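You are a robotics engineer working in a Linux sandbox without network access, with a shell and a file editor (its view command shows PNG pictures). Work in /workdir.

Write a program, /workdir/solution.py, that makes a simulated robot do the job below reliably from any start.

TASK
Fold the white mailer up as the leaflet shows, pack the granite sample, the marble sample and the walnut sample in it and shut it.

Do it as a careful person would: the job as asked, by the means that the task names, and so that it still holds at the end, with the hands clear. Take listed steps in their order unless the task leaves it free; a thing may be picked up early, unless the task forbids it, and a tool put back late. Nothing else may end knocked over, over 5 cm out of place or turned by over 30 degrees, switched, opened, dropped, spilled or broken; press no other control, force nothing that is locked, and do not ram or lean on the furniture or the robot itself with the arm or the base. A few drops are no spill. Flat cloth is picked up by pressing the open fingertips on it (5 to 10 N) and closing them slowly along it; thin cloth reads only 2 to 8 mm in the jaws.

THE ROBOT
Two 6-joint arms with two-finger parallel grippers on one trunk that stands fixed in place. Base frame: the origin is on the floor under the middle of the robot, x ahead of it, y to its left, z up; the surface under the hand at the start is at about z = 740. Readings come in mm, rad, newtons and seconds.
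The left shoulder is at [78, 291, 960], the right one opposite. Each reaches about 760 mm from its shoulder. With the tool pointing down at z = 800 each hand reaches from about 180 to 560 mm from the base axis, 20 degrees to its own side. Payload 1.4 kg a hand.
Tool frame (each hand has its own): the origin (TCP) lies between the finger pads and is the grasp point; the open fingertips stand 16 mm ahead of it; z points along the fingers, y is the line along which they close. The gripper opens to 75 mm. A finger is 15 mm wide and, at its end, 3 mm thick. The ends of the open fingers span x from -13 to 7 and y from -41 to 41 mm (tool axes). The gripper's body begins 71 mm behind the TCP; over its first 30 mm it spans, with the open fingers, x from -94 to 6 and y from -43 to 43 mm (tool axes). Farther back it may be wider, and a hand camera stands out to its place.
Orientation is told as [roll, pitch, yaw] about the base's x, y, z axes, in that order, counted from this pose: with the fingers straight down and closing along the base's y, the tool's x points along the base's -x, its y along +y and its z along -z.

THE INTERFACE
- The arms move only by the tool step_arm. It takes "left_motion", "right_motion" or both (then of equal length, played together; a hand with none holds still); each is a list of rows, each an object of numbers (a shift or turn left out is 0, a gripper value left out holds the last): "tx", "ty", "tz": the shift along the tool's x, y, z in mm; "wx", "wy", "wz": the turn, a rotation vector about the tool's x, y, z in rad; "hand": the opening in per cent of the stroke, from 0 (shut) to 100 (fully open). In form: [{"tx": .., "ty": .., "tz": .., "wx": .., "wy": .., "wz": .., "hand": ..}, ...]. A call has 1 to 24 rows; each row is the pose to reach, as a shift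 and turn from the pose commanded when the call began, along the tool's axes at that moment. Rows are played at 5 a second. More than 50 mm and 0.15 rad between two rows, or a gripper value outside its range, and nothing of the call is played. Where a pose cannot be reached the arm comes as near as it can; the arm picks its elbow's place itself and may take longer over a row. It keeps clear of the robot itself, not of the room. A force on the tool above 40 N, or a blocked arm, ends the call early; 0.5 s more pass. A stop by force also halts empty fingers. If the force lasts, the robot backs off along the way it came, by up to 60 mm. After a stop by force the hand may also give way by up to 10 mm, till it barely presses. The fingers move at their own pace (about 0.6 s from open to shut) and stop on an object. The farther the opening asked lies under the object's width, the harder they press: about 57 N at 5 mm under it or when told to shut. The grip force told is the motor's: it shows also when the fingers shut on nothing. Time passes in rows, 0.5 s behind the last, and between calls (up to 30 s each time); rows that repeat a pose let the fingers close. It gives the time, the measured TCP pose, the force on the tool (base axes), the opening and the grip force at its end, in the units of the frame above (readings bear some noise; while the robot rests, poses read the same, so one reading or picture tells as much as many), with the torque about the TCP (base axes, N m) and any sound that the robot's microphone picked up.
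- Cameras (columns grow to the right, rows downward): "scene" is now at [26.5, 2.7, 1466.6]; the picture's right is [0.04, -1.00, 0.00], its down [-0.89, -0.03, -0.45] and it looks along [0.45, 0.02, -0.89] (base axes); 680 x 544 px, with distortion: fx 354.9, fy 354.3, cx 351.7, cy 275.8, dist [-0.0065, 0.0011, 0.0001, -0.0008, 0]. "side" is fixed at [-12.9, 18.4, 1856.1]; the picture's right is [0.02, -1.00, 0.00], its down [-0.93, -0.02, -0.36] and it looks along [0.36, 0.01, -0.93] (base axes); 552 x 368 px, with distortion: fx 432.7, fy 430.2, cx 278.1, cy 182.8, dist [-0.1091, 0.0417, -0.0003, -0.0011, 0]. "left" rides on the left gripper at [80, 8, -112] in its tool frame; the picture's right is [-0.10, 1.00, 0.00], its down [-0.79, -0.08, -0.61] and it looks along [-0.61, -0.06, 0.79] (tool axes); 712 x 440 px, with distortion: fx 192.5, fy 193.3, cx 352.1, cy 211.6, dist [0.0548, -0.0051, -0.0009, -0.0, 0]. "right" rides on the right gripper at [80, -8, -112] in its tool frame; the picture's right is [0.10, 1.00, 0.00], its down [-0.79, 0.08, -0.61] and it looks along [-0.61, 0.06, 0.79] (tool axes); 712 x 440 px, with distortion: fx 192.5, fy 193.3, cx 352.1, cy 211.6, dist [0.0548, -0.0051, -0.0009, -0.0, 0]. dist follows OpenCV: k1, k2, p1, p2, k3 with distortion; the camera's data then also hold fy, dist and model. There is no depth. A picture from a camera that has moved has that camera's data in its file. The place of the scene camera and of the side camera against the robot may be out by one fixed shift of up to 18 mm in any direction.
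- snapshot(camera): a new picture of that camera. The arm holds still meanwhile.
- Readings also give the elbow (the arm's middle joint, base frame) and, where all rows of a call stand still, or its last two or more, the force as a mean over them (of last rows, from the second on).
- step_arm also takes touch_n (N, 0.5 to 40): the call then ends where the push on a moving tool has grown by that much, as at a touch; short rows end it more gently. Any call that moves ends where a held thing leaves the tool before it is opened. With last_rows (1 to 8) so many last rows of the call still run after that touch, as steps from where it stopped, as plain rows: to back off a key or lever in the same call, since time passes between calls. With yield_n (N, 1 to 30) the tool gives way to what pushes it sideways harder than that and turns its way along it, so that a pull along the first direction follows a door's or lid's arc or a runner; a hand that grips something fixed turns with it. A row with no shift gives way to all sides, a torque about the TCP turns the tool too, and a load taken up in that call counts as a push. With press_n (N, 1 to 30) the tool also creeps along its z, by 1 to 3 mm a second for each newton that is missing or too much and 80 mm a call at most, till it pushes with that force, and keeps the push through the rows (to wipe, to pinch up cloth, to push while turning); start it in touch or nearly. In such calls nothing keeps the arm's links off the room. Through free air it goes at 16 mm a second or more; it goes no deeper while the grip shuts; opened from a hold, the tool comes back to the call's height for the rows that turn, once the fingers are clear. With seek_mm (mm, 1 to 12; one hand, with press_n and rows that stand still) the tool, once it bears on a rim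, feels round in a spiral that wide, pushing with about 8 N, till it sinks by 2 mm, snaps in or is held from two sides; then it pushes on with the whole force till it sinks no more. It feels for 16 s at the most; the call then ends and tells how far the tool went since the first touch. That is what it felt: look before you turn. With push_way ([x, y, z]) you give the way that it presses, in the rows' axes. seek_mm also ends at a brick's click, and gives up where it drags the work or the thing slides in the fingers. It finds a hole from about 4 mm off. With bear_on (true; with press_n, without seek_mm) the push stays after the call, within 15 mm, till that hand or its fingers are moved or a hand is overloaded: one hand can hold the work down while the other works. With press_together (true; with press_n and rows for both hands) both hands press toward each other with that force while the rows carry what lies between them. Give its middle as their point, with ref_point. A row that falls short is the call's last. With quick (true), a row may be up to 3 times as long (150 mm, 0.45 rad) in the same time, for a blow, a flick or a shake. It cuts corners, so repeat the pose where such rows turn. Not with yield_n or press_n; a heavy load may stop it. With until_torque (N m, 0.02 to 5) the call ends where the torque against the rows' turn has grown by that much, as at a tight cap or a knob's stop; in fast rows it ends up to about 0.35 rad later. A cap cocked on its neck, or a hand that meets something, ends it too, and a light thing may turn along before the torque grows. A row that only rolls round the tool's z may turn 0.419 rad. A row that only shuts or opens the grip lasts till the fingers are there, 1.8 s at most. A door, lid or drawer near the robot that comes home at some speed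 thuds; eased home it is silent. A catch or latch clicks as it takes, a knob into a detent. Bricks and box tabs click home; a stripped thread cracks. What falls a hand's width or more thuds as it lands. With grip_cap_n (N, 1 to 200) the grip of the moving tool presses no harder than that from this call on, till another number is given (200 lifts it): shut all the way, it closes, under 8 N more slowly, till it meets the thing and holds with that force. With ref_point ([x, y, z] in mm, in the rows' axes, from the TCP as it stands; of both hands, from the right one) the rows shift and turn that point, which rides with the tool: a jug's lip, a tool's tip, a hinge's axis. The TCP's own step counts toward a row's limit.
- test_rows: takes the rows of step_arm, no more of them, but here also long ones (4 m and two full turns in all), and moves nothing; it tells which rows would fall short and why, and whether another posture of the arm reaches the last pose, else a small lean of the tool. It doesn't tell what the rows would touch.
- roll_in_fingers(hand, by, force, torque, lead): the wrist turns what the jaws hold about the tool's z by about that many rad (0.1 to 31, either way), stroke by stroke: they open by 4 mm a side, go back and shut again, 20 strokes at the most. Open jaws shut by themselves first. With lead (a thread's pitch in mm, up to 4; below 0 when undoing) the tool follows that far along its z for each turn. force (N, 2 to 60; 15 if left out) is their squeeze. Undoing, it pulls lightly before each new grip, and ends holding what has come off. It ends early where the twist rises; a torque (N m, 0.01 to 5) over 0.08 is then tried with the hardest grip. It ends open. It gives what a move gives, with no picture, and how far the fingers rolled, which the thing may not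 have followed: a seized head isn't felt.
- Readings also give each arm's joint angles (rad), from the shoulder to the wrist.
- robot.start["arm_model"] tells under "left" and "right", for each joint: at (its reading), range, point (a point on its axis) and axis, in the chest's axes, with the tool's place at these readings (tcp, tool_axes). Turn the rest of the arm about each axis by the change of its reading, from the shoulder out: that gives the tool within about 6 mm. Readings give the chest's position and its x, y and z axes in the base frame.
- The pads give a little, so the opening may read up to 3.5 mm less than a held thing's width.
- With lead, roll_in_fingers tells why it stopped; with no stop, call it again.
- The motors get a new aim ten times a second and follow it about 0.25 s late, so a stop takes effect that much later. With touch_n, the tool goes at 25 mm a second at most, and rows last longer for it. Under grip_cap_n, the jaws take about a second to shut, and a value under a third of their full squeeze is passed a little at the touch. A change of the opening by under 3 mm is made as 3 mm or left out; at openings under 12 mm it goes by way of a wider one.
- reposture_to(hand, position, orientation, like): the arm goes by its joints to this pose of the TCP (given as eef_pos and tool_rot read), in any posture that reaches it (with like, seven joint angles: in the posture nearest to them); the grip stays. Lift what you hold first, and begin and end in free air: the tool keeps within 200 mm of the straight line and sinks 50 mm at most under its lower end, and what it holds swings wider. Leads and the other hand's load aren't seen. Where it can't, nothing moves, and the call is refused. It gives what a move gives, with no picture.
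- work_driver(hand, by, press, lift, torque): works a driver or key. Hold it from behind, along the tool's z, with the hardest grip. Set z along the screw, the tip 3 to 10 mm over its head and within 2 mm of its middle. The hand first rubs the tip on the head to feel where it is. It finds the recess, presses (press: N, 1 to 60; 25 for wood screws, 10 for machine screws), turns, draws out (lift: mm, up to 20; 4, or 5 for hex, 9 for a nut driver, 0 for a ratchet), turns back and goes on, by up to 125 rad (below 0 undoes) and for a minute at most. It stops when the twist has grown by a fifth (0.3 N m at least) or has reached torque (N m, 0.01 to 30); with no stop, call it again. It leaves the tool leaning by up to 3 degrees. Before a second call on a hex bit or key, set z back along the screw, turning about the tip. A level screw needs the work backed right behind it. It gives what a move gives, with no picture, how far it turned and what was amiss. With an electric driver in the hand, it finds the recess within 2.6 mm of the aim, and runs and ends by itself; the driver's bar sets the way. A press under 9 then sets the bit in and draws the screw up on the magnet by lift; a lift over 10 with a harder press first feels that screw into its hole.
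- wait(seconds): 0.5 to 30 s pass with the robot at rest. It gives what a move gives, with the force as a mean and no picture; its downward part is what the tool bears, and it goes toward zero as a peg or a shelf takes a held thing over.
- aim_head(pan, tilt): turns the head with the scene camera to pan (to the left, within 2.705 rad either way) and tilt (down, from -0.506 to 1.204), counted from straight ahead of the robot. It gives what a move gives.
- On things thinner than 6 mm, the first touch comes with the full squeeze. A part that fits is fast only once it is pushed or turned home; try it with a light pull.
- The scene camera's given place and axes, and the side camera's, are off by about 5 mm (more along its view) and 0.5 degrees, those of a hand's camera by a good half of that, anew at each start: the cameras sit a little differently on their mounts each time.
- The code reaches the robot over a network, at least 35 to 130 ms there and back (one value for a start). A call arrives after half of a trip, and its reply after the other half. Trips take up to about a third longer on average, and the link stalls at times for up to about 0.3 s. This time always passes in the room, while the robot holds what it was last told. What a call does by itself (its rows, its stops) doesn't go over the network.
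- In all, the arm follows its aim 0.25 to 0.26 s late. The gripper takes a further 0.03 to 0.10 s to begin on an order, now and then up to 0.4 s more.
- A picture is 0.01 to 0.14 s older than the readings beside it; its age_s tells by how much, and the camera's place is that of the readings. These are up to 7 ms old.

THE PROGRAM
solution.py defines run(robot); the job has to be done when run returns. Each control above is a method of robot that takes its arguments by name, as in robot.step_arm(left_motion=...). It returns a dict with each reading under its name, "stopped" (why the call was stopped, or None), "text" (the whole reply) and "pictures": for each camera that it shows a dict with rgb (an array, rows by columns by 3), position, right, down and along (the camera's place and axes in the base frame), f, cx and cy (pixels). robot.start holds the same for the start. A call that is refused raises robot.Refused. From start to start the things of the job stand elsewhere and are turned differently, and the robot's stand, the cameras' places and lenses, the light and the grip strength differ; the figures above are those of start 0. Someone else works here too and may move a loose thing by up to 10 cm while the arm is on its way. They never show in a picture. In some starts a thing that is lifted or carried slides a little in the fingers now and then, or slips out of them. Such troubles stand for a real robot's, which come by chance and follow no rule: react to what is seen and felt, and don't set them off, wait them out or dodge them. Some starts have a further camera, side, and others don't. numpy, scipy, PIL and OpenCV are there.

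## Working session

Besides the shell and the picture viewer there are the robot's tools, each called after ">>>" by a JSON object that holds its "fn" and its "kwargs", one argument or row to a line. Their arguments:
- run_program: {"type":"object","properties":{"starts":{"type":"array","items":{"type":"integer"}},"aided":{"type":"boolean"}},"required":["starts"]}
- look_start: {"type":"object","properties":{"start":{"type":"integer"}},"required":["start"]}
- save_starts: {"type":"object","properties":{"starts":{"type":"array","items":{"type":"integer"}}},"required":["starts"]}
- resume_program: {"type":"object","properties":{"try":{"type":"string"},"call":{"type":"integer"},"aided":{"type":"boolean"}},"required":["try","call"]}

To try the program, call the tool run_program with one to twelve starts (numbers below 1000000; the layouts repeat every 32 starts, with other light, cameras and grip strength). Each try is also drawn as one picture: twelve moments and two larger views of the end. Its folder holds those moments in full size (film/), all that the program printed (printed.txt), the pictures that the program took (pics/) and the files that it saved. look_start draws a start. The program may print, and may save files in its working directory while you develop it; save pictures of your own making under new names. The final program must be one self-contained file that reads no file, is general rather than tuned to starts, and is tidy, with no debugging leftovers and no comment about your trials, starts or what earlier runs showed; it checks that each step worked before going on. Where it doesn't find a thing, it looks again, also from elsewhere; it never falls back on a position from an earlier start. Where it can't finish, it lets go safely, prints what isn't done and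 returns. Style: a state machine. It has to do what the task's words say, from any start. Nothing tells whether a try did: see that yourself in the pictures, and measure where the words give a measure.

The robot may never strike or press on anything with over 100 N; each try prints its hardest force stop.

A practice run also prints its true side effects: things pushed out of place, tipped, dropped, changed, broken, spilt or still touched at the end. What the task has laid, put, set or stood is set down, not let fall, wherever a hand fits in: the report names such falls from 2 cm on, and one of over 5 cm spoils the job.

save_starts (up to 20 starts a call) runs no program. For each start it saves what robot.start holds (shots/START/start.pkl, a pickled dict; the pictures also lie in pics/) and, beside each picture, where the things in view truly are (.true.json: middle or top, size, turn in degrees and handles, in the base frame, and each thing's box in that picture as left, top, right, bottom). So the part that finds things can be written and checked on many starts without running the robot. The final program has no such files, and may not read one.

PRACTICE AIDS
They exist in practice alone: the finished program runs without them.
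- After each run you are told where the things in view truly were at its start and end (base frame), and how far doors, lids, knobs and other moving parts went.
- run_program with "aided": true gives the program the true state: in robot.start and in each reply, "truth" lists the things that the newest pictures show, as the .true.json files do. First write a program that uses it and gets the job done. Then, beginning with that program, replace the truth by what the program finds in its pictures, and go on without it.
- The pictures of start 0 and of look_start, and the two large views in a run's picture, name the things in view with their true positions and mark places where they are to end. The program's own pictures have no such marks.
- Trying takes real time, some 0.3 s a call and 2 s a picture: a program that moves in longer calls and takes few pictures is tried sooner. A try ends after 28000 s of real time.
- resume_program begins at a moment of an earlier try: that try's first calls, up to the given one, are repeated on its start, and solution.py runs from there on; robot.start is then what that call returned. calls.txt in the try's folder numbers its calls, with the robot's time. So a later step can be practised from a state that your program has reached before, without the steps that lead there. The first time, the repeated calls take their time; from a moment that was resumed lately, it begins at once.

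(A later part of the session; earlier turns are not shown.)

```bash
cd /workdir/dev; cat lib/f_fold.py
```

```text
# ---------------------------------------------------------------- a hand at the mailer

# Ways for a hand's camera to face, in the hand's axes.
OUTWARD, FORWARD = (1, 0, 0), (0, -1, 0)
HOLDING = -0.36, 0.3, -1


class Hand:
    """An arm's steps and moves in the mailer's axes, with X counted toward the arm's own side."""

    def __init__(self, job, arm):
        self.job, self.rig, self.arm, self.end = job, job.rig, arm, arm.name + " "
        self.pinned = None

    @property
    def axes(self):
        return self.job.mailer.axes * [-self.arm.side, 1, 1]

    @property
    def other(self):
        return self.job.left if self is self.job.right else self.job.right

    @property
    def place(self):
        return (self.arm.pose().p - self.job.mailer.origin) @ self.axes

    def step(self, place, pointing, camera, grip=0.0, push=(0, 0, 0), mailer=None):
        mailer = mailer or self.job.mailer
        axes = mailer.axes * [-self.arm.side, 1, 1]
        turned = tool_axes(axes @ pointing, axes @ camera)
        return self.arm.leaned(Step(mailer.origin + axes @ place, turned, grip, axes @ push))

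    def move(self, steps, speed, brace=None, **options):
        """Moves through the steps; the other hand, which holds the mailer, can brace it with a sideways force."""
        holder = self.other.arm
        braced = [] if brace is None else [(holder, holder.aim._replace(push=holder.aim.push * EZ + self.axes @ brace))]
        self.rig.move((self.arm, steps), *braced, speed=speed, **options)

    def swing(self, steps):
        self.rig.swing((self.arm, steps))

    def settle(self, tolerance=0.8):
        self.rig.settle(self.arm, tolerance=tolerance)

    def aside(self):
        """The step beside the mailer from which the hand's camera sees all of it."""
        return self.step((235, -50, 130), (-0.3, 0.15, -1), (1, -0.7, 0), mailer=self.job.station)

    def abreast(self):
        """The step from which the camera sees, between the open fingers, how far the lid is down."""
        return self.step((235, 15, 120), (-0.4, 0, -1), OUTWARD, 75, mailer=self.job.station)

    def pin(self, place, pointing, camera, force, narrow=False):
        """Holds the mailer down with the shut fingertips; a narrow place is first sighted by this hand's camera."""
        turned = tool_axes(pointing, camera)
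        touch = vec(*place) + EZ * max(abs(turned[2, 0]) * 6, abs(turned[2, 1]) * 2)
        over = vec(place[0], place[1] - 20 * (pointing[1] > 0.25), max(80, place[2] + 50))
        round_lid = [self.step((170, -85, 115), pointing, (1, -0.3, 0)), self.step((30, -55, 95), pointing, camera)]
        self.swing(round_lid * (pointing is HOLDING) + [self.step(over, pointing, camera)])
        self.job.confirm(*[self.arm] * narrow)
        self.move(self.step(touch + 6 * EZ, pointing, camera), 18)
        self.settle(1.5)
        self.pinned = self.step(touch - 2 * EZ, pointing, camera)
        self.move([self.pinned, self.pinned._replace(push=-force * EZ)], 4)
        self.job.confirm(self.other.arm)

    def press(self, force):
        self.move(self.pinned._replace(push=-force * EZ), 4)

    def hover(self):
        """Lifts the holding fingertips just clear and makes room; they still keep the mailer from rising."""
        before, self.pinned = self.pinned, self.pinned._replace(p=self.pinned.p + self.axes @ (14, -4, 0))
        self.move([before, lifted(before, 6), lifted(self.pinned, 6)], 4)

    def unpin(self, shift):
        free = self.arm.aim._replace(push=np.zeros(3))
        away = self.arm.leaned(free._replace(p=free.p + self.axes @ shift))
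        self.pinned = None
        self.move([free, lifted(free, 8), away], 15)

    def hold(self, place, force):
        """Holds the mailer down inside its walls, clear of the upright lid."""
        self.pin(place, HOLDING, OUTWARD, force)

    def leave(self):
        self.unpin((10, -30, 85))
        self.move(self.step((170, -85, 115), HOLDING, (1, -0.3, 0)), 25)
        self.swing(self.aside())


class Flap:
    """A flap that swings up from the bench, with the pad of one open finger at its free edge."""

    def __init__(self, hand, crease, outward, camera, pointing=None):
        self.hand, self.crease, self.outward, self.camera = hand, vec(*crease, 0), vec(*outward, 0), camera
        self.pointing = -0.19 * self.outward - EZ if pointing is None else pointing
        closing = tool_axes(self.pointing, camera)[:, 1]
        self.offset = -14 * closing * np.sign(closing @ self.outward)

    def step(self, radius, angle, rise=0.0, inward=0.0, lift=0.0, behind=0.0):
        """The pad at a radius and angle from the crease, pushing toward the crease and round it."""
        along, normal = self.outward * cosd(angle) + EZ * sind(angle), EZ * cosd(angle) - self.outward * sind(angle)
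        place = self.crease + along * radius - normal * behind + EZ * rise + self.offset
        return self.hand.step(place, self.pointing, self.camera, 28, normal * lift - along * inward)

    def pad(self):
        return self.hand.place - self.offset - self.crease

    def angle(self):
        return math.degrees(math.atan2(self.pad()[2], self.pad() @ self.outward))

    def engage(self, radius, force, rise=0.0):
        """Slides the pad along the bench against the edge and pushes on it. Gives the height of the bench."""
        hand, outside, first = self.hand, radius + 6, 7 if force > 10 else force
        hand.swing(self.step(outside, 0, 60))
        hand.move(self.step(outside, 0, 8 + rise), 15)
        hand.settle()
        hand.move([self.step(outside, 0, rise), self.step(outside, 0, rise, lift=-7)], 3)
        height = self.pad()[2]
        lead = [self.step(outside, 0, height, first / 2, -4 - 0.6 * first)]
        for push in sorted({first, force}):
            hand.move(lead + [self.step(radius - 4, 0, height, push, -4 - 0.9 * push)], 3,
                      brace=self.outward * 0.6 * push)
            hand.move([self.step(radius - 4, 0, height, push, -push * share) for share in (0.9, 0.6, 0.3, 0)], 3)
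            lead = []
        return height

    def loosen(self, radius):
        """Bends the flap up a little; its edge then rests high enough for the fingertip to get under it."""
        height = self.engage(radius, 9)
        self.hand.move([self.step(radius - 4, angle, height, 9, angle / 4.5) for angle in (0, 3.5, 7)], 2.5)
        self.hand.move([self.step(radius - 2, 5, height, 5, 1), self.step(radius + 3, 5, height),
                        self.step(radius + 10, 5, height)], 4, brace=np.zeros(3))

    def scoop(self, radius, force, lift, top, curl=0.0):
        """Raises the edge by the pad's friction, far enough for it to stay off the bench. False if it slipped."""
        height = self.engage(radius, force)
        self.hand.move([self.step(radius - 4 - curl * (angle / top) ** 2.5, angle, height, force,
                                  lift * min(1, angle / 18)) for angle in np.linspace(0, top, 7)], 3)
        self.hand.rig.wait(4)
        held = self.pad() @ self.outward > (radius - curl) * cosd(top) - 20
        down = [self.step(radius - 2, 0.6 * top, 0, 0.6 * force, lift / 2), self.step(radius + 3, top / 2),
                self.step(radius + 15, top / 2)]
        self.hand.move((down if held else []) + [self.step(radius + 15, top / 2, 50)], 10, brace=np.zeros(3))
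        return held


# ---------------------------------------------------------------- folding the tray

# Folded card springs back by some 40 per cent, so each crease is first bent well past its place.

EAR_WANTED = 90


def flatten(hand, step, angle, goal):
    """Presses a wall on, harder each time, till it lies at the goal angle, and keeps it there."""
    aim, force = goal - 3, 7
    for _ in range(6):
        hand.move(step(aim, force), 6)
        missing = goal - angle()
        if missing < 1.2:
            break
        aim, force = min(aim + 0.55 * missing, goal + 10), min(force + 0.6 * missing, 20)
    hand.rig.wait(7)


def fold_front_wall(job, again):
    worker, holder = job.right, job.left
    holder.pin((10, 18, 3), (-0.7, -0.1, -1), (0.7, -1, 0), 22)
    if job.fold("front") < 4:
        flap = Flap(worker, (35, -61.5), (0, -1), OUTWARD, (0.01 - 0.02 * again, 0.19 + 0.02 * again, -1))
        flap.loosen(63.2)
        if not flap.scoop(63.2, 12 + min(again, 3), 4, 24):
            raise Trouble("the front wall slipped off the finger")
        job.expect({"front": 7})
        job.confirm(worker.arm)
    flap, start = Flap(worker, (80, -61.5), (0, -1), OUTWARD, (-0.3, 0.25, -1)), job.fold("front")
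    if start < 18:
        height = flap.engage(62, 7, 2)
        worker.move([flap.step(59, angle, height, 7, min(5, angle / 3)) for angle in (0, 5, 10, 15, 22, 30)], 4)
    else:
        worker.swing(flap.step(76, start - 10, 40))
        worker.move([flap.step(76, start - 10, 2), flap.step(55, start - 6, 2)], 8)
    worker.move([flap.step(radius, angle, 2, inward, lift, behind) for radius, angle, inward, lift, behind
                 in ((58, 45, 5, 5, 0), (56, 60, 2, 4.5, 0), (53, 75, 0, 4, 2), (50, 90, 0, 4, 2))
                 if angle > min(start, 89)], 6)

    def over(angle, force):
        return flap.step(50, angle, 2, 0, force, 2)

    worker.move([over(angle, 4) for angle in (105, 120, 135, 145)], 6, brace=-EY)
    flatten(worker, over, flap.angle, 155 + 3 * min(again, 2))
    worker.move([over(angle, 0) for angle in (145, 120, 100, 84)] + [flap.step(70, 84), flap.step(100, 84)], 12)
    job.expect({"front": 92, "left front ear": -30, "right front ear": -30})
    worker.swing(worker.aside())
    holder.unpin((20, 0, 90))
    holder.swing(holder.aside())


def wing_grip(hand, reach, fold, grip, back=0.0, lift=0.0):
    """The fingers astride the right wing, which stands at that fold while the back wall stands at its own."""
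    raised, crease, outward = turn(EX, back), vec(0, 61.5, 1.5), vec(cosd(fold), 0, sind(fold))
    twist = 0.36 * back
    place = raised @ (vec(97, 198, 1.5) + outward * reach - crease) + crease
    return hand.step(place, raised @ (-outward * cosd(twist) + EY * (0.05 - sind(twist))),
                     raised @ (outward * sind(twist) - EY * cosd(twist)), grip, raised @ EZ * lift)


def raise_wing(job):
    """Bends the right wing up from the bench and brings the open fingers round it."""
    worker = job.right

    def spatula(X, Z, push=(0, 0, 0)):
        place = vec(X, 198, Z) + 20 * vec(-sind(26), 0, cosd(26))
        return worker.step(place, (-cosd(26), 0.05, -sind(26)), FORWARD, 40, push)

    if job.fold("right wing") > 25:
        worker.swing(wing_grip(worker, 105, 36, 34))
        worker.move(wing_grip(worker, 44, 36, 34), 10)
        return
    for force in (8, 10):
        if job.fold("right wing") < 7:
            Flap(worker, (97, 195), (1, 0), FORWARD).scoop(55, force, 3, 42)
            job.look([doubt("right wing", 0, 35)], [worker.arm])
    if job.fold("right wing") < 5:
        raise Trouble("the wing slipped off the finger")
    worker.swing(spatula(175, 50))
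    worker.move(spatula(165, 9), 12)
    worker.settle()
    worker.move([spatula(162, 3, (0, 0, -1.5)), spatula(140, 3, (-1, 0, -1.5))], 5)
    worker.move([spatula(97 + 43 * cosd(angle), 3 + 43 * sind(angle), 2.5 * vec(-sind(angle), 0, cosd(angle)))
                 for angle in (10, 25, 40, 55, 62)], 6)
    job.rig.wait(5)
    worker.move(wing_grip(worker, 44, 50, 34), 8)
    job.expect({"right wing": 33})


def lift_lid(job, again):
    """Starts the back wall's fold, with the lid's right wing for a handle."""
    worker, holder = job.right, job.left
    holder.pin((45, 185, 3), (-0.3, 0.3, -1), (1, -0.7, 0), 20)
    raise_wing(job)
    worker.move([wing_grip(worker, 44, 32, 24), wing_grip(worker, 24, 32, 16)], 7)
    holder.unpin((0, -45, 70))
    holder.pin((10, -12, 3), (-0.5, 0.05, -1), OUTWARD, 20)
    worker.move([wing_grip(worker, 24, 32, 0)] * 3, 25, grip_cap_n=6 + 3 * min(again, 2))
    worker.move([wing_grip(worker, 24, 32 - back / 6, 0, back, min(3, back / 5)) for back in (7, 15, 30)], 6)
    worker.move([wing_grip(worker, 24, 32 - back / 6, 0, back, 2) for back in (45, 60, 75, 88)], 9)
    job.rig.wait(4)
    worker.move([wing_grip(worker, 24, 17, 0, back) for back in (75, 60, 50)] + [wing_grip(worker, 24, 17, 30, 50)] * 2
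                + [wing_grip(worker, 85, 17, 30, 50)], 14, grip_cap_n=200)
    job.expect({"back": 47, "right wing": 28})
    holder.unpin((60, 0, 90))
    job.rig.swing((holder.arm, holder.aside()), (worker.arm, worker.aside()))


def fold_back_wall(job, again):
    """Pushes the lid over from behind, then slides down to the back wall and presses that."""
    worker, holder, level, steep = job.right, job.left, (-1, 0.15, -0.62), (-0.6, 0, -1)

    def behind(X, radius, angle, force=0.0, gap=8, pointing=level):
        along, normal = vec(0, cosd(angle), sind(angle)), vec(0, -sind(angle), cosd(angle))
        return worker.step(vec(X, 61.5, 1.5) + along * radius - normal * gap, pointing, FORWARD, 0, normal * force)

    def angle_now():
        _, Y, Z = worker.place - (0, 61.5, 1.5)
        return math.degrees(math.atan2(Z, Y) + math.asin(6 / math.hypot(Y, Z)))

    holder.pin((166, -25, 3), (-0.7, 0, -1), FORWARD, 24)
    start = max(min(job.fold("back") - 21, 60), 10)
    worker.swing(behind(190, 160, start))
    worker.move(behind(80, 160, start), 25)
    worker.move([behind(80, 162, angle, 1.6 * np.clip((angle - 40) / 50, 0, 1))
                 for angle in (27, 42, 60, 75, 90, 105, 120) if angle > start], 10)
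    worker.move([behind(78, 130, 130, 1.8, 8, (-0.8, 0.05, -0.8)), behind(75, 85, 132, 2.8, 7, steep),
                 behind(72, 50, 135, 4, 7, steep), behind(72, 50, 145, 4, 6, steep)], 8)
    flatten(worker, lambda angle, force: behind(72, 50, angle, force, 6, steep), angle_now, 155 + 3 * min(again, 2))
    worker.move([behind(72, 50, 145, 0, 7, steep), behind(72, 50, 132, 0, 7, steep), behind(75, 85, 130, 0, 8, steep),
                 behind(78, 130, 128, 0, 8, (-0.8, 0.05, -0.8))]
                + [behind(80, 162, angle) for angle in (120, 100, 85, 75)] + [behind(200, 150, 75)], 14)
    job.expect({"back": 91, "left back ear": -25, "right back ear": -25})
    worker.swing(worker.aside())
    holder.unpin((40, 0, 100))
    holder.swing(holder.aside())


def ear_pose(yaw, roll=0.0):
    return vec(-cosd(yaw), sind(yaw), -1.1), vec(-sind(yaw + roll), -cosd(yaw + roll), 0)


def start_front_ear(hand):
    """Swings a front ear part way, straddled and pushed low down, so that its wall stays where it is."""
    def straddle(angle, grip, gap=0.0, force=0.0, Z=14):
        along, normal = vec(cosd(angle), sind(angle), 0), vec(-sind(angle), cosd(angle), 0)
        roll = min(angle, angle / 2)
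        turned = tool_axes(-0.35 * along + (0.16 + (angle - roll) / 150) * normal - EZ, (cosd(roll), sind(roll), 0))
        closing = turned[:, 1] * np.sign(turned[:, 1] @ normal)
        place = vec(105, -61.5, Z) + along * 46 - normal * (1.5 + gap + 6 * sind(angle - roll)) + closing * grip / 2
< truncated lines 301-318 >
... [0, roll]))
        gap += 1.5 + np.abs(normal @ tool_axes(*pose)) @ [6, 2, 0]
        place = vec(105, way * 61.5, 1.5 + rise) + up * 15 + along * reach - normal * gap
        return hand.step(place, *pose, 0, normal * force)

    if wall == "front":
        if hand.job.fold(hand.end + "front ear") < 20:
            start_front_ear(hand)
        hand.swing(behind(0, 18, reach=80, rise=50))
        hand.move([behind(0, 18, reach=72), behind(0, 16, reach=46)], 15)
        hand.move([behind(angle, 0, 2) for angle in (15, 30, 45, 60)], 8)
    else:
        hand.swing(hand.step((165, 122, 85), *ear_pose(-10)))
        hand.move(hand.step((126, 122, 16), *ear_pose(-10)), 15)
        hand.move([hand.step(place, *ear_pose(-10)) for place in ((136, 104, 16), (146, 84, 16))]
                  + [behind(angle, 0, 2.5 * min(1, (angle + 20) / 30)) for angle in (0, 15, 30, 45, 60)], 8)
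    hand.move([behind(angle, 0, 2) for angle in (75, 90, 105, 120, 132, 143, peak)], 8)
    hand.rig.wait(6)
    hand.move([behind(angle) for angle in (140, 125, 105, 88)] + [behind(75, 10), behind(70, 45, rise=40)], 14)
    hand.job.expect({f"{hand.end}{wall} ear": 90, wall: 82})


def fold_ears(worker, again):
    job, holder = worker.job, worker.other
    holder.hold((30, -12, 3), 22)
    for wall in ("front", "back"):
        if job.fold(f"{worker.end}{wall} ear") < EAR_WANTED:
            fold_ear(worker, wall, 155 + 4 * min(again, 2))
    worker.swing(worker.aside())
    holder.leave()


def square_walls(job, again):
    """Pushes the front and back walls upright, where folding the ears has left them leaning out."""
    worker, holder, extra = job.right, job.left, 2 * min(again, 2)
    holder.hold((30, -12, 3), 22)
    pose = (-0.7, 0.2, -1), (1, -0.7, 0)
    worker.swing(worker.step((95, -105, 100), *pose))
    worker.move([worker.step((85, -105, 42), *pose), worker.step((85, -64 + extra, 42), *pose, 0, (0, 2.5, 0))], 10)
    job.rig.wait(2)
    worker.move([worker.step(place, *pose) for place in ((85, -100, 42), (190, -100, 110))], 15)
    pose = (-1, 0.15, -0.62), FORWARD
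    worker.swing(worker.step((220, 40, 150), *pose))
    worker.move([worker.step((X, 150, 150), *pose) for X in (200, 80)], 25)
    worker.move(worker.step((80, 62 - 2 * extra, 150), *pose), 12)
    job.rig.wait(2)
    worker.move([worker.step((X, 120, 150), *pose) for X in (80, 200)], 15)
    job.expect({"front": 91, "back": 90})
    worker.swing(worker.aside())
    holder.leave()


def side_folds(end, *angles):
    return dict(zip((end + "outer", end + "top", end + "inner"), angles))


def locked_folds(end):
    return side_folds(end, 90, 90, 90) | {end + "front ear": 90, end + "back ear": 90}


def side_done(job, end):
    """Both tabs were heard to click home; or the wall has been pressed home three times and is seen to stay."""
    standing = all(job.fold(name) > 70 for name in locked_folds(end))
    return job.clicks[end + "side"] > 1 or job.tries[end + "side"] > 2 and standing


def side_curled(job, end):
    """The side wall has been rolled over, and has sprung back."""
    return job.fold(end + "top") + job.fold(end + "inner") > 60 and not side_done(job, end)


def side_step(hand, X, Z, pitch, grip=0.0, push=(0, 0, 0)):
    """The upper fingertip at a place by the side wall, with the fingers pointing in and down by the pitch."""
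    place = vec(X, -12, Z) - vec(-sind(pitch), 0, cosd(pitch)) * grip / 2
    return hand.step(place, (-cosd(pitch), 0.5 * sind(pitch) ** 2, -sind(pitch)), FORWARD, grip, push)


def rolling(hand, angle, pitch, grip, force):
    """The upper fingertip on the side wall's inner half, which has come over by that angle."""
    top = min(angle - 10, 88)
    return side_step(hand, 108.3 - 6.7 * sind(top) - 47 * sind(angle) + 3 * cosd(angle),
                     64.5 + 6.7 * cosd(top) + 47 * cosd(angle) + 3 * sind(angle), pitch, grip,
                     -force * vec(cosd(angle), 0, sind(angle)))


def raise_flat_side(worker):
    """Lifts a side wall's strip by its far end and sweeps it up and over the ears."""
    job = worker.job

    def raising(angle, pitch=35, grip=0):
        return side_step(worker, 108.3 + 108 * cosd(angle) + 2 * sind(angle), 1.5 + 108 * sind(angle) - 2 * cosd(angle),
                         pitch, grip, 1.5 * vec(-sind(angle), 0, cosd(angle)))

    for force in (5, 6.5):
        if job.fold(worker.end + "top") < 9:
            Flap(worker, (108.3, -10), (1, 0), FORWARD).scoop(133, force, 1.2, 38, 15)
            job.look([doubt(worker.end + "top", 0, 45)], [worker.arm])
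    if job.fold(worker.end + "top") < 7:
        raise Trouble("the side wall slipped off the finger")
    worker.swing(side_step(worker, 265, 60, 35))
    worker.move([side_step(worker, X, 6, 35) for X in (255, 226)], 10)
    worker.move([raising(10), raising(20), raising(35), raising(50, 38, 20), raising(65, 48, 50), raising(80, 60, 75),
                 raising(95, 72, 75), raising(108, 84, 75)], 9)
    worker.move([rolling(worker, 55, 88, 75, 3)] + [rolling(worker, angle, 90, 75, 3) for angle in (70, 85, 100)]
                + [rolling(worker, 115, 90, 72, 2.5)], 6)


def raise_curled_side(worker):
    """Stands up a side wall that has sprung back with the lower finger, then brings the upper one down on it."""
    def under(angle, radius=54, force=4.0, pitch=None, grip=75, rise=0):
        pitch = pitch or np.interp(angle, [25, 50], [26, 35])
        X, Z = 108.3 + radius * cosd(angle) + 3 * sind(angle), max(radius * sind(angle) - 3 * cosd(angle), 3) + rise
        return side_step(worker, X - grip * sind(pitch), Z + grip * cosd(pitch), pitch, grip,
                         force * vec(-sind(angle), 0, cosd(angle)))

    start = np.clip(worker.job.fold(worker.end + "outer") - 12, 0, 60)
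    worker.swing(under(0, 105, 0, rise=60))
    worker.move([under(0, 100, 0, rise=4), under(start, 75, 0)], 12)
    worker.settle()
    worker.move([under(start, 56, 0)] + [under(angle) for angle in range(15, 91, 15) if angle > start], 5)
    worker.move([under(90, pitch=55, grip=69), under(90, 52, 3, 70, 62), rolling(worker, 100, 80, 58, 0),
                 rolling(worker, 115, 90, 56, 2)], 5)


def lock_side(worker):
    """Pinches the double wall, draws its inner half down till the tabs click into the floor, and presses them home."""
    def upright(X, Z, grip, outward=0.0, down=0.0):
        return worker.step((X, -12, Z), (0, 0.5, -1), FORWARD, grip, (outward, 0, -down))

    worker.move([upright(109.8 - grip / 2, Z, grip) for Z, grip in ((22, 34), (12, 36), (10, 36))], 4)
    worker.settle()
    worker.move([upright(109.8 - grip / 2, Z, grip) for Z, grip in ((10.5, 28), (11, 20), (12, 14))], 4)
    for force in (4, 6, 3, 5):
        worker.move([upright(105.3, 13, 5)] * 4, 4, grip_cap_n=30)
        if worker.rig.clicks > 1:
            break
        worker.other.press(10)
        worker.move([upright(105.3, 13, 5, force)] * 2 + [upright(107, 13, 13, force), upright(108, 12, 16, force),
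                                                          upright(108, 8, 16, force, force)], 2, grip_cap_n=6)
        worker.move([upright(105.3, 8, 16), upright(105.3, 13, 16)], 3)
    worker.move([upright(105.3, Z, grip) for Z, grip in ((12, 14), (12, 24), (30, 36), (90, 36))]
                + [upright(105, Z, 0) for Z in (90, 77)], 10, grip_cap_n=200)
    worker.settle()
    worker.move([upright(104.5, Z, 0, 0, force) for Z, force in ((68, 3), (67, 22), (67, 22), (68, 0), (100, 0))], 4)


def roll_side(worker, again):
    """Stands a side wall up, rolls its inner half over the ears and locks it."""
    job, holder, end = worker.job, worker.other, worker.end
    job.finished.discard("square walls")
    holder.hold((50, -15, 3), 22)
    if side_curled(job, end):
        raise_curled_side(worker)
    else:
        raise_flat_side(worker)
    worker.move([rolling(worker, 125, 90, 56, 2), rolling(worker, 140, 90, 42, 1), rolling(worker, 155, 90, 31, 0)], 5)
    holder.hover()
    lock_side(worker)
    job.expect(locked_folds(end) | {"front": 90, "back": 90})
    worker.swing(worker.aside())
    holder.leave()


def flatten_wing(job, again):
    """Bends the right wing back, out of the right side wall's way."""
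    worker, holder = job.right, job.left

    def before(angle, force=0.0, gap=0, reach=38, Z=104):
        along, normal = vec(cosd(angle), -sind(angle), 0), vec(sind(angle), cosd(angle), 0)
        yaw = np.interp(angle, [-45, 40], [35, 60])
        return worker.step(vec(97, 61.5, Z) + along * reach - normal * (4 + gap), (-cosd(yaw), sind(yaw), -0.75),
                           (cosd(yaw), -sind(yaw), 0), 0, normal * force)

    holder.hold((12, -15, 3), 25)
    worker.swing(before(45, 0, 25, 80, 130))
    worker.move(before(45, 0, 12), 15)
    worker.move([before(30, 1), before(10, 3), before(-10, 4), before(-30, 4), before(-50 - 8 * min(again, 1), 4)], 7)
    job.rig.wait(5)
    worker.move([before(-25), before(0), before(15, 0, 15), before(15, 0, 25, 90, 120)], 14)
    job.expect({"right wing": -3})
    worker.swing(worker.aside())
    holder.leave()


# ---------------------------------------------------------------- folding the lid

def middle_of_load(hand):
    """A place on the packed sample that lies nearest to the middle of the box."""
    places = [place * [-hand.arm.side, 1, 1] for place in hand.job.packed.values()]
    return min(places, key=lambda place: abs(place[0] - 10)) + (4, -20, 18)


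def fold_tuck_flap(job, again):
    """Pinches the tuck flap from the side and rolls it over; the lid gives way backward meanwhile."""
    worker, holder, rest = job.right, job.left, job.fold("tuck")

    def astride(fold, lid, grip=0, away=0):
        along = vec(0, -sind(lid + fold), cosd(lid + fold))
        place = vec(68, 61.5 - 120 * sind(lid), 64.5 + 120 * cosd(lid)) + along * 22 + vec(1, -0.15, -0.1) * away
        return worker.step(place, -EX * cosd(28) - along * sind(28), -along, grip)

    holder.hold(middle_of_load(holder), 25)
    rest, lid = max(rest, 0), np.clip(job.fold("back") + job.fold("lid") - 90, -10, 5)
    worker.swing(astride(rest, lid, 50, 100))
    worker.move(astride(rest, lid, 50), 15)
    worker.move([astride(rest, lid)] * 3, 25, grip_cap_n=200)
    worker.move([astride(fold, -0.27 * fold) for fold in (15, 30, 45, 60, 75, 90, 100, 112 + 5 * min(again, 1))
                 if fold > rest], 8)
    job.rig.wait(5)
    worker.move([astride(90, -20), astride(68, -8)], 12)
    worker.move([astride(64, -4), astride(64, -4, 30), astride(64, -4, 30), astride(64, -4, 30, 100)], 14)
    job.expect({"tuck": 62, "lid": -5})
    worker.swing(worker.aside())
    holder.leave()


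def fold_wing(worker, again):
    job, holder = worker.job, worker.other

    def behind(angle, force=0.0, gap=0, reach=36):
        along, normal = vec(cosd(angle), -sind(angle), 0), vec(-sind(angle), -cosd(angle), 0)
        yaw = np.interp(angle, [0, 90, 168], [0, 15, 48])
        pointing, camera = vec(-cosd(yaw), sind(yaw), -math.tan(math.pi / 6)), vec(-sind(yaw), -cosd(yaw), 0)
        place = vec(97, 61.5, 104) + along * reach - normal * (1.5 + gap + 6 * abs(camera @ normal))
        return worker.step(place, pointing, camera, 0, normal * force)

    holder.hold(middle_of_load(holder), 25)
    worker.swing(behind(0, 0, 34, 110))
    worker.move([behind(0, 0, 26), behind(0, 0, 10)], 15)
    worker.move([behind(0, 2), behind(15, 4.5), behind(30, 5), behind(45, 4)], 6)
    worker.move([behind(angle, 3.5) for angle in (60, 75, 90, 105, 120, 135, 150, 160, 172 + 5 * min(again, 2))], 8)
    job.rig.wait(7)
    worker.move([behind(angle) for angle in (150, 130, 110, 95)] + [behind(90, 0, 60)], 14)
    job.expect({worker.end + "wing": 94, "lid": -9})
    worker.swing(worker.aside())
    holder.leave()


def shut_lid(job, again):
    """Tips the lid forward, takes lid and tuck flap between the fingers and steers the flap behind the front wall."""
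    worker, holder = job.right, job.left

    def behind(lid, force=0.0, gap=0, X=40):
        along, normal = vec(0, -sind(lid), cosd(lid)), vec(0, cosd(lid), sind(lid))
        place = vec(X, 61.5, 64.5) + along * 104 + normal * (8 + gap)
        return worker.step(place, (-1, 0.15, -0.62), FORWARD, 0, -normal * force)

    def astride(lid, tuck, reach=28, away=0, slack=0, effort=1):
        lean, flap = np.interp(lid, [35, 70], [12, 38]), lid + tuck
        crease, along = vec(-10, 61.5 - 120 * sind(lid), 64.5 + 120 * cosd(lid)), vec(0, -sind(flap), cosd(flap))
        flap_normal, lid_normal, closing = (vec(0, cosd(angle), sind(angle)) for angle in (flap, lid, lean))
        pointing = unit(vec(-0.4, sind(lean), -cosd(lean)))
        grip = (reach * sind(tuck) + 1.5 - 1.5 * cosd(tuck)) / cosd(lid - lean)
        place = crease + along * reach + 1.5 * flap_normal + closing * grip / 2 - pointing * away
        push = -effort * (flap_normal * np.clip((tuck - 66) / 7, 0, 6) + 2 * lid_normal)
        return worker.step(place, pointing, OUTWARD, grip + slack, push)

    def on_top(lid, force):
        place = vec(-10, 61.5 - 100 * sind(lid), 67 + 100 * cosd(lid)) - 30 * vec(0, cosd(30), sind(30))
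        return worker.step(place, (-0.4, sind(30), -cosd(30)), OUTWARD, 60, -force * EZ)

    holder.pin((105, -15, 66), (-0.65, 0.1, -1), FORWARD, 22, narrow=True)
    if job.fold("lid") < 25:
        start = min(job.fold("back") + job.fold("lid") - 94, -12)
        worker.swing(behind(start, 0, 15, 200))
        worker.move(behind(start, 0, 15), 25)
        worker.move([behind(0, 1), behind(15, 3), behind(30, 3), behind(45, 2.5), behind(65, 2.5)], 10)
        job.rig.wait(4)
        worker.move([behind(50), behind(30), behind(25, 0, 20)], 14)
        job.expect({"lid": 36})
        worker.move(astride(36, 70, 28, 50, 24, 0), 25)
    else:
        worker.swing([worker.step((150, -60, 200), (-0.4, 0.2, -1), OUTWARD), astride(36, 70, 28, 50, 24, 0)])
    job.confirm(worker.arm)
    lid, tuck = np.clip(job.fold("lid"), 36, 56), np.clip(job.fold("tuck"), 70, 85)
    worker.move([astride(lid, tuck, 28, away, 24, 0) for away in (40, 0)]
                + [astride(max(lid, angle), bend, 28, 0, slack) for angle, bend, slack
                   in ((38, 85, 14), (42, 100, 6), (48, 110, 0), (54, 114, 0), (60, 114, 0), (66, 112, 0))]
                + [astride(73, 106, 24)], 6)
    worker.move([on_top(76, 2), on_top(80, 3)], 5)
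    holder.unpin((25, 0, 40))
    worker.move([on_top(83, 4), on_top(90, 8), on_top(90, 16), on_top(90, 16)], 5)
    job.rig.wait(5)
    worker.move([on_top(90, 0), on_top(40, 0), astride(36, 70, 28, 50, 24, 0)], 8)
    job.expect({"lid": 90, "tuck": 88, "left wing": 91, "right wing": 91})
    job.stand_back()


def press_lid(job, again):
    """Presses a lid home that stands ajar with its tuck flap in."""
    hand = job.hands[1 - again % 2]
    hand.pin((0, -40, 66), (-0.3, 0.2, -1), OUTWARD, 16)
    job.rig.wait(3)
    hand.unpin((0, 0, 60))
    hand.swing(hand.aside())
```

```bash
cd /workdir/dev; sed -n 296,322p lib/f_fold.py; cat lib/h_job.py
```

```text
        along, normal = vec(cosd(angle), sind(angle), 0), vec(-sind(angle), cosd(angle), 0)
        roll = min(angle, angle / 2)
        turned = tool_axes(-0.35 * along + (0.16 + (angle - roll) / 150) * normal - EZ, (cosd(roll), sind(roll), 0))
        closing = turned[:, 1] * np.sign(turned[:, 1] @ normal)
        place = vec(105, -61.5, Z) + along * 46 - normal * (1.5 + gap + 6 * sind(angle - roll)) + closing * grip / 2
        return hand.step(place, turned[:, 2], turned[:, 0], grip, normal * force)

    hand.swing(straddle(-22, 64, 31, Z=85))
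    hand.move(straddle(-22, 64, 31), 15)
    hand.move([straddle(-18, 40, 10), straddle(-8, 30, 0, 1.5)]
              + [straddle(angle, 30, 0, 2.5) for angle in (10, 25, 40, 55)], 8)
    hand.rig.wait(3)
    hand.move([straddle(40, 30, 6), straddle(28, 36, 16), straddle(28, 36, 16, Z=80)], 14)


def fold_ear(hand, wall, peak):
    way = -1 if wall == "front" else 1

    def behind(angle, gap=0.0, force=0.0, reach=44, rise=0):
        up, inward = vec(0, way * cosd(88), sind(88)), vec(0, -way * sind(88), cosd(88))
        along, normal = EX * cosd(angle) + inward * sind(angle), inward * cosd(angle) - EX * sind(angle)
        yaws, roll = ([-15, 5, 28], 0) if wall == "front" else ([-5, 8, 38], 25)
        pose = ear_pose(np.interp(angle, [0, 60, 150], yaws), np.interp(angle, [90, 150], [0, roll]))
        gap += 1.5 + np.abs(normal @ tool_axes(*pose)) @ [6, 2, 0]
        place = vec(105, way * 61.5, 1.5 + rise) + up * 15 + along * reach - normal * gap
        return hand.step(place, *pose, 0, normal * force)



# ---------------------------------------------------------------- the job

# Poses (place, pointing, camera, in a hand's axes) like those of the work, from which the arms are calibrated.
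CALIBRATION_POSES = [
    ((235, -50, 130), (-0.3, 0.15, -1), (1, -0.7, 0)), ((70, -15, 80), HOLDING, OUTWARD),
    ((240, -10, 65), (-0.19, 0, -1), FORWARD), ((70, 130, 80), (-0.3, 0.3, -1), (1, -0.7, 0)),
    ((175, 100, 70), (-0.9, 0.05, -0.44), FORWARD), ((105, -12, 70), (0, 0.5, -1), FORWARD),
    ((160, -40, 65), *ear_pose(15)), ((50, 18, 70), (-0.55, 0, -1), FORWARD),
    ((200, 10, 100), (-0.87, 0.4, -0.58), (-0.5, -0.87, 0)), ((80, -115, 65), (-0.3, 0.25, -1), OUTWARD),
]


class Job:
    """What is known of the bench, the mailer and the samples, and the looks that keep it up to date."""

    def __init__(self, robot):
        self.rig, self.calibration = Rig(robot), Calibration()
        self.left, self.right = self.hands = [Hand(self, arm) for arm in self.rig.arms]
        self.station = Mailer(382, -10, -90)
        self.mailer = self.bench = None
        self.samples, self.packed, self.vain = {}, {}, {kind: [] for kind in SAMPLES}
        self.tries, self.clicks, self.finished = Counter(), Counter(), set()

    def fold(self, name):
        return self.mailer.folds[name]

    def expect(self, folds):
        self.mailer.folds.update(folds)

    def missing(self):
        return [kind for kind in SAMPLES if kind not in self.samples and kind not in self.packed]

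    def in_place(self, tolerance):
        """The mailer is near its station, or is not to be dragged any more."""
        return self.mailer.distance_from(self.station) < tolerance or self.fold("lid") > 25

    def stand_back(self):
        self.rig.swing(*[(hand.arm, hand.aside()) for hand in self.hands])

    def stand_wide(self):
        self.rig.swing(*[(arm, Step(vec(215, 430 * arm.side, 915), tool_axes(-EZ, (-1, 0.3 * arm.side, 0))))
                         for arm in self.rig.arms])

    def pictures(self, arms):
        return [self.rig.picture()] + [self.rig.picture(arm) for arm in arms]

    def look(self, doubts, arms=None):
        """Measures the mailer's place and folds; searches for it if it is not where it was."""
        pictures = self.pictures(self.rig.arms if arms is None else arms)
        locked = {name for hand in self.hands if self.clicks[hand.end + "side"] > 1 for name in locked_folds(hand.end)}
        doubts = [(low, high) for low, high in doubts if locked.isdisjoint(low)]
        self.expect(dict.fromkeys(locked, 90))
        seen = self.mailer.changed()
        best = track(pictures, seen, doubts), seen
        if best[0] < 0.7:
            turns = np.arange(-180, 180, 4) if self.fold("front") < 45 else np.arange(-72, 73, 4)
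            for seen in search_mailer(pictures[0], self.mailer, self.mailer.pose[2] + turns)[:4]:
                best = max(best, (track(pictures, seen, doubts), seen), key=lambda pair: pair[0])
        if best[0] < 0.5:
            raise Trouble("the mailer is not seen")
        self.mailer = best[1]
        for hand in self.hands:
            if side_done(self, hand.end):
                self.expect(locked_folds(hand.end))

    def review(self, doubts):
        """Looks at what has come of a step, and again from farther off if the mailer is not made out."""
        try:
            if self.fold("lid") > 25:
                self.rig.swing(*[(hand.arm, hand.abreast()) for hand in self.hands])
            self.look(doubts, None if "calibrate" in self.finished else [])
        except Trouble:
            self.stand_wide()
            self.look(doubts, [])
            self.stand_back()
        if self.bench:
            self.station = choose_station(self.bench, flat=self.fold("front") < 45)

    def confirm(self, *arms):
        """Checks that the mailer is still where the hands are making for."""
        seen = self.mailer.changed()
        share = track(self.pictures(arms), seen, [])
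        if share < 0.5 or seen.distance_from(self.mailer) > 8:
            raise Trouble("the mailer has moved")
        if arms:
            self.mailer.pose = seen.pose

    def survey(self, again):
        """Finds the flat blank."""
        self.stand_wide()
        self.rig.take(self.rig.robot.aim_head(pan=(0.0, 0.15, -0.15)[again % 3], tilt=1.1))
        picture = self.rig.picture()
        for blank in search_mailer(picture, self.station, range(-180, 180, 4))[:4]:
            if track([picture], blank, []) > 0.6:
                self.mailer = Mailer(*blank.pose)
                return

    def map_bench(self, again):
        self.stand_wide()
        self.look([], [])
        self.bench = Bench(self.rig.picture(), self.mailer)

    def calibrate(self, count):
        blank, before = Mailer(*self.mailer.pose), len(self.calibration.sightings)
        poses = CALIBRATION_POSES[:count]
        self.calibration.add(self.rig.picture(), blank)
        for pair in zip(poses, poses[1:] + poses[:1]):
            self.rig.swing(*[(hand.arm, hand.step(*pose, mailer=Mailer(382, -10, -90)))
                             for hand, pose in zip(self.hands, pair)])
            for arm in self.rig.arms:
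                self.calibration.add(self.rig.picture(arm), blank)
        self.stand_back()
        seen = blank.changed()
        still = track([self.rig.picture()], seen, []) > 0.6 and seen.distance_from(blank) < 5
        if not still or len(self.calibration.sightings) < before + count:
            self.calibration.forget(blank)
            raise Trouble("the blank was not seen well enough")
        self.mailer = seen

    def find_samples(self, again):
        """Looks for the missing samples from one place after another."""
        for stand in (self.stand_wide, self.stand_back)[::-1 if again % 2 else 1]:
            stand()
            pictures, slack = self.pictures(self.rig.arms), min(0.015 * again, 0.1)
            for kind in self.missing():
                sample = search_sample(pictures, self.mailer, self.bench, kind, slack, self.vain[kind])
                if sample and (np.abs(self.mailer.local(sample.p)[:2]) < (100, 60)).all():
                    self.packed[kind] = self.mailer.local(sample.p) + 3 * EZ
                elif sample:
                    self.samples[kind] = sample
            if not self.missing():
                break
        self.stand_back()

    def withdraw(self, arm):
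        """Sets down what a hand holds, draws it back along its fingers, and brings it up and out to its side."""
        rig, middle = self.rig, self.station.pose[1]
        if rig.carrying and 39 < arm.gap < 48 and arm.aim.grip == 0:
            with suppress(Trouble):
                rig.move((arm, lifted(arm.aim, TABLE + 5 - arm.aim.p[2])), speed=5, touch_n=10)
        now = arm.pose()._replace(grip=min(arm.gap + (10 if rig.carrying or arm.gap < 3 else 40), 75))
        back = now.p - 40 * now.R[:, 2]
        up = vec(*back[:2], max(back[2], TABLE + 100))
        out = vec(up[0], middle + arm.side * max(arm.side * (up[1] - middle), 220), up[2])
        for place in (now.p, now.p, back, up, out):
            with suppress(Trouble):
                rig.move((arm, arm.leaned(now._replace(p=place))), speed=15, grip_cap_n=200)
        rig.anchor(arm)

    def let_go(self):
        """Frees both hands, the one that holds the mailer down last, and stands back."""
        for _ in range(3):
            for hand in sorted(self.hands, key=lambda hand: hand.pinned is not None):
                if hand.other.pinned:
                    with suppress(Trouble):
                        hand.other.press(10)
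                self.withdraw(hand.arm)
                hand.pinned = None
            self.rig.carrying = False
            with suppress(Trouble):
                return self.stand_back()
        raise Trouble("the hands are not free")


# ---------------------------------------------------------------- the state machine

# A state: its action (job, earlier tries), whether its goal holds (job, degrees of slack), the folds that have to be
# measured after it, and how often it may be tried.
State = namedtuple("State", "act holds doubts tries", defaults=((), 5))


def folded(job, slack, wanted):
    return all(job.fold(name) >= angle - slack for name, angle in wanted.items())


def ears_begun(job):
    return any(job.fold(name) > 45 for name in NAMES if "ear" in name)


def ears_of(wall, low, high):
    return [doubt(f"{end} {wall} ear", low, high) for end in ("left", "right")]


def ears_state(end):
    ears = f"{end} front ear", f"{end} back ear"
    return State(lambda job, again: fold_ears(getattr(job, end), again),
                 lambda job, slack: folded(job, slack, dict.fromkeys(ears, EAR_WANTED)) or side_done(job, end + " ")
                 or side_curled(job, end + " "),
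                 [doubt("front", 65, 110), doubt("back", 65, 100)] + [doubt(ear, -60, 120) for ear in ears])


def side_state(end):
    shapes = ((0, 0, 0), (90, 90, 90)), ((0, 0, 0), (12, 115, 48)), ((45, 40, 10), (45, 80, 70))
    doubts = [(side_folds(end + " ", *low), side_folds(end + " ", *high)) for low, high in shapes]
    return State(lambda job, again: roll_side(getattr(job, end), again), lambda job, slack: side_done(job, end + " "),
                 doubts + [doubt(name, 0, 100) for name in side_folds(end + " ", 0, 0, 0)])


def packing_state(kind):
    return State(lambda job, again: pack_sample(job, kind, again), lambda job, slack: kind in job.packed, tries=8)


def wing_state(end):
    return State(lambda job, again: fold_wing(getattr(job, end), again),
                 lambda job, slack: folded(job, slack, {end + " wing": 89}) or job.fold("lid") > 75,
                 [doubt("lid", -20, 10), doubt(end + " wing", -10, 115)])


STATES = {
    "survey": State(Job.survey, lambda job, slack: job.mailer is not None),
    "calibrate": State(lambda job, again: job.calibrate(6), lambda job, slack: "calibrate" in job.finished),
    "map bench": State(Job.map_bench, lambda job, slack: job.bench is not None),
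    "find samples": State(Job.find_samples, lambda job, slack: not job.missing(), tries=12),
    "clear bench": State(clear_bench, lambda job, slack: slack > 18 or side_done(job, "right ")
                         or not samples_in_the_way(job), tries=12),
    "bring mailer": State(move_mailer, lambda job, slack: job.in_place(45), tries=12),
    "place mailer": State(move_mailer, lambda job, slack: job.in_place((11 if job.fold("front") < 45 else 20) + slack),
                          tries=12),
    "refine calibration": State(lambda job, again: job.calibrate(10),
                                lambda job, slack: "refine calibration" in job.finished),
    "front wall": State(fold_front_wall, lambda job, slack: folded(job, slack, {"front": 88}) or ears_begun(job),
                        [doubt("front", 0, 110)] + ears_of("front", -75, 10)),
    "lift lid": State(lift_lid, lambda job, slack: job.fold("back") > 25,
                      [doubt("back", 0, 70), doubt("right wing", 0, 60)]),
    "back wall": State(fold_back_wall, lambda job, slack: folded(job, slack, {"back": 87}) or ears_begun(job),
                       [doubt("back", 40, 105)] + ears_of("back", -75, 10)),
    "left ears": ears_state("left"),
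    "right ears": ears_state("right"),
    "square walls": State(square_walls, lambda job, slack: side_done(job, "left ")
                          or "square walls" in job.finished and folded(job, slack, {"front": 87, "back": 87}),
                          [doubt("front", 70, 105), doubt("back", 70, 100)]),
    "left side": side_state("left"),
    "flatten wing": State(flatten_wing, lambda job, slack: job.fold("right wing") < 12 + slack
                          or side_done(job, "right "), [doubt("right wing", -25, 50)]),
    "right side": side_state("right"),
    **{"pack " + kind: packing_state(kind) for kind in SAMPLES},
    "tuck flap": State(fold_tuck_flap, lambda job, slack: folded(job, slack, {"tuck": 55}),
                       [doubt("lid", -20, 10), doubt("tuck", -10, 90)]),
    "left wing": wing_state("left"),
    "right wing": wing_state("right"),
    "shut lid": State(shut_lid, lambda job, slack: job.fold("lid") > 78, [doubt("lid", -10, 92)]),
    "press lid": State(press_lid, lambda job, slack: folded(job, slack, {"lid": 88}), [doubt("lid", 30, 92)]),
}


def next_state(job, last):
    """The first state whose goal does not hold. Goals are eased for states that are past or often tried."""
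    order = list(STATES)
    for name, state in STATES.items():
        slack = 2 * max(job.tries[name] - 1, 0) + 3 * (order.index(name) < order.index(last))
        if not state.holds(job, slack):
            return name
    return None


def perform(job, name):
    """Carries out a state's action, lets go if it goes wrong, and looks at what came of it."""
    state, errors = STATES[name], (Trouble, job.rig.robot.Refused)
    job.tries[name] += 1
    job.rig.clicks = job.clicks[name]
    try:
        state.act(job, job.tries[name] - 1)
        job.finished.add(name)
    except errors as trouble:
        print(f"{name}: {trouble}")
        job.let_go()
    job.clicks[name] = job.rig.clicks
    job.rig.anchor(*[arm for arm in job.rig.arms if arm.adrift])
    if job.mailer:
        job.review(state.doubts)


def run(robot):
    job, name = Job(robot), "survey"
    try:
        while name and job.tries[name] < STATES[name].tries:
            perform(job, name)
            name = next_state(job, name)
    except (Trouble, robot.Refused) as trouble:
        print(f"{name}: {trouble}")
    if name:
        print("Not done:", ", ".join(list(STATES)[list(STATES).index(name):]))
```

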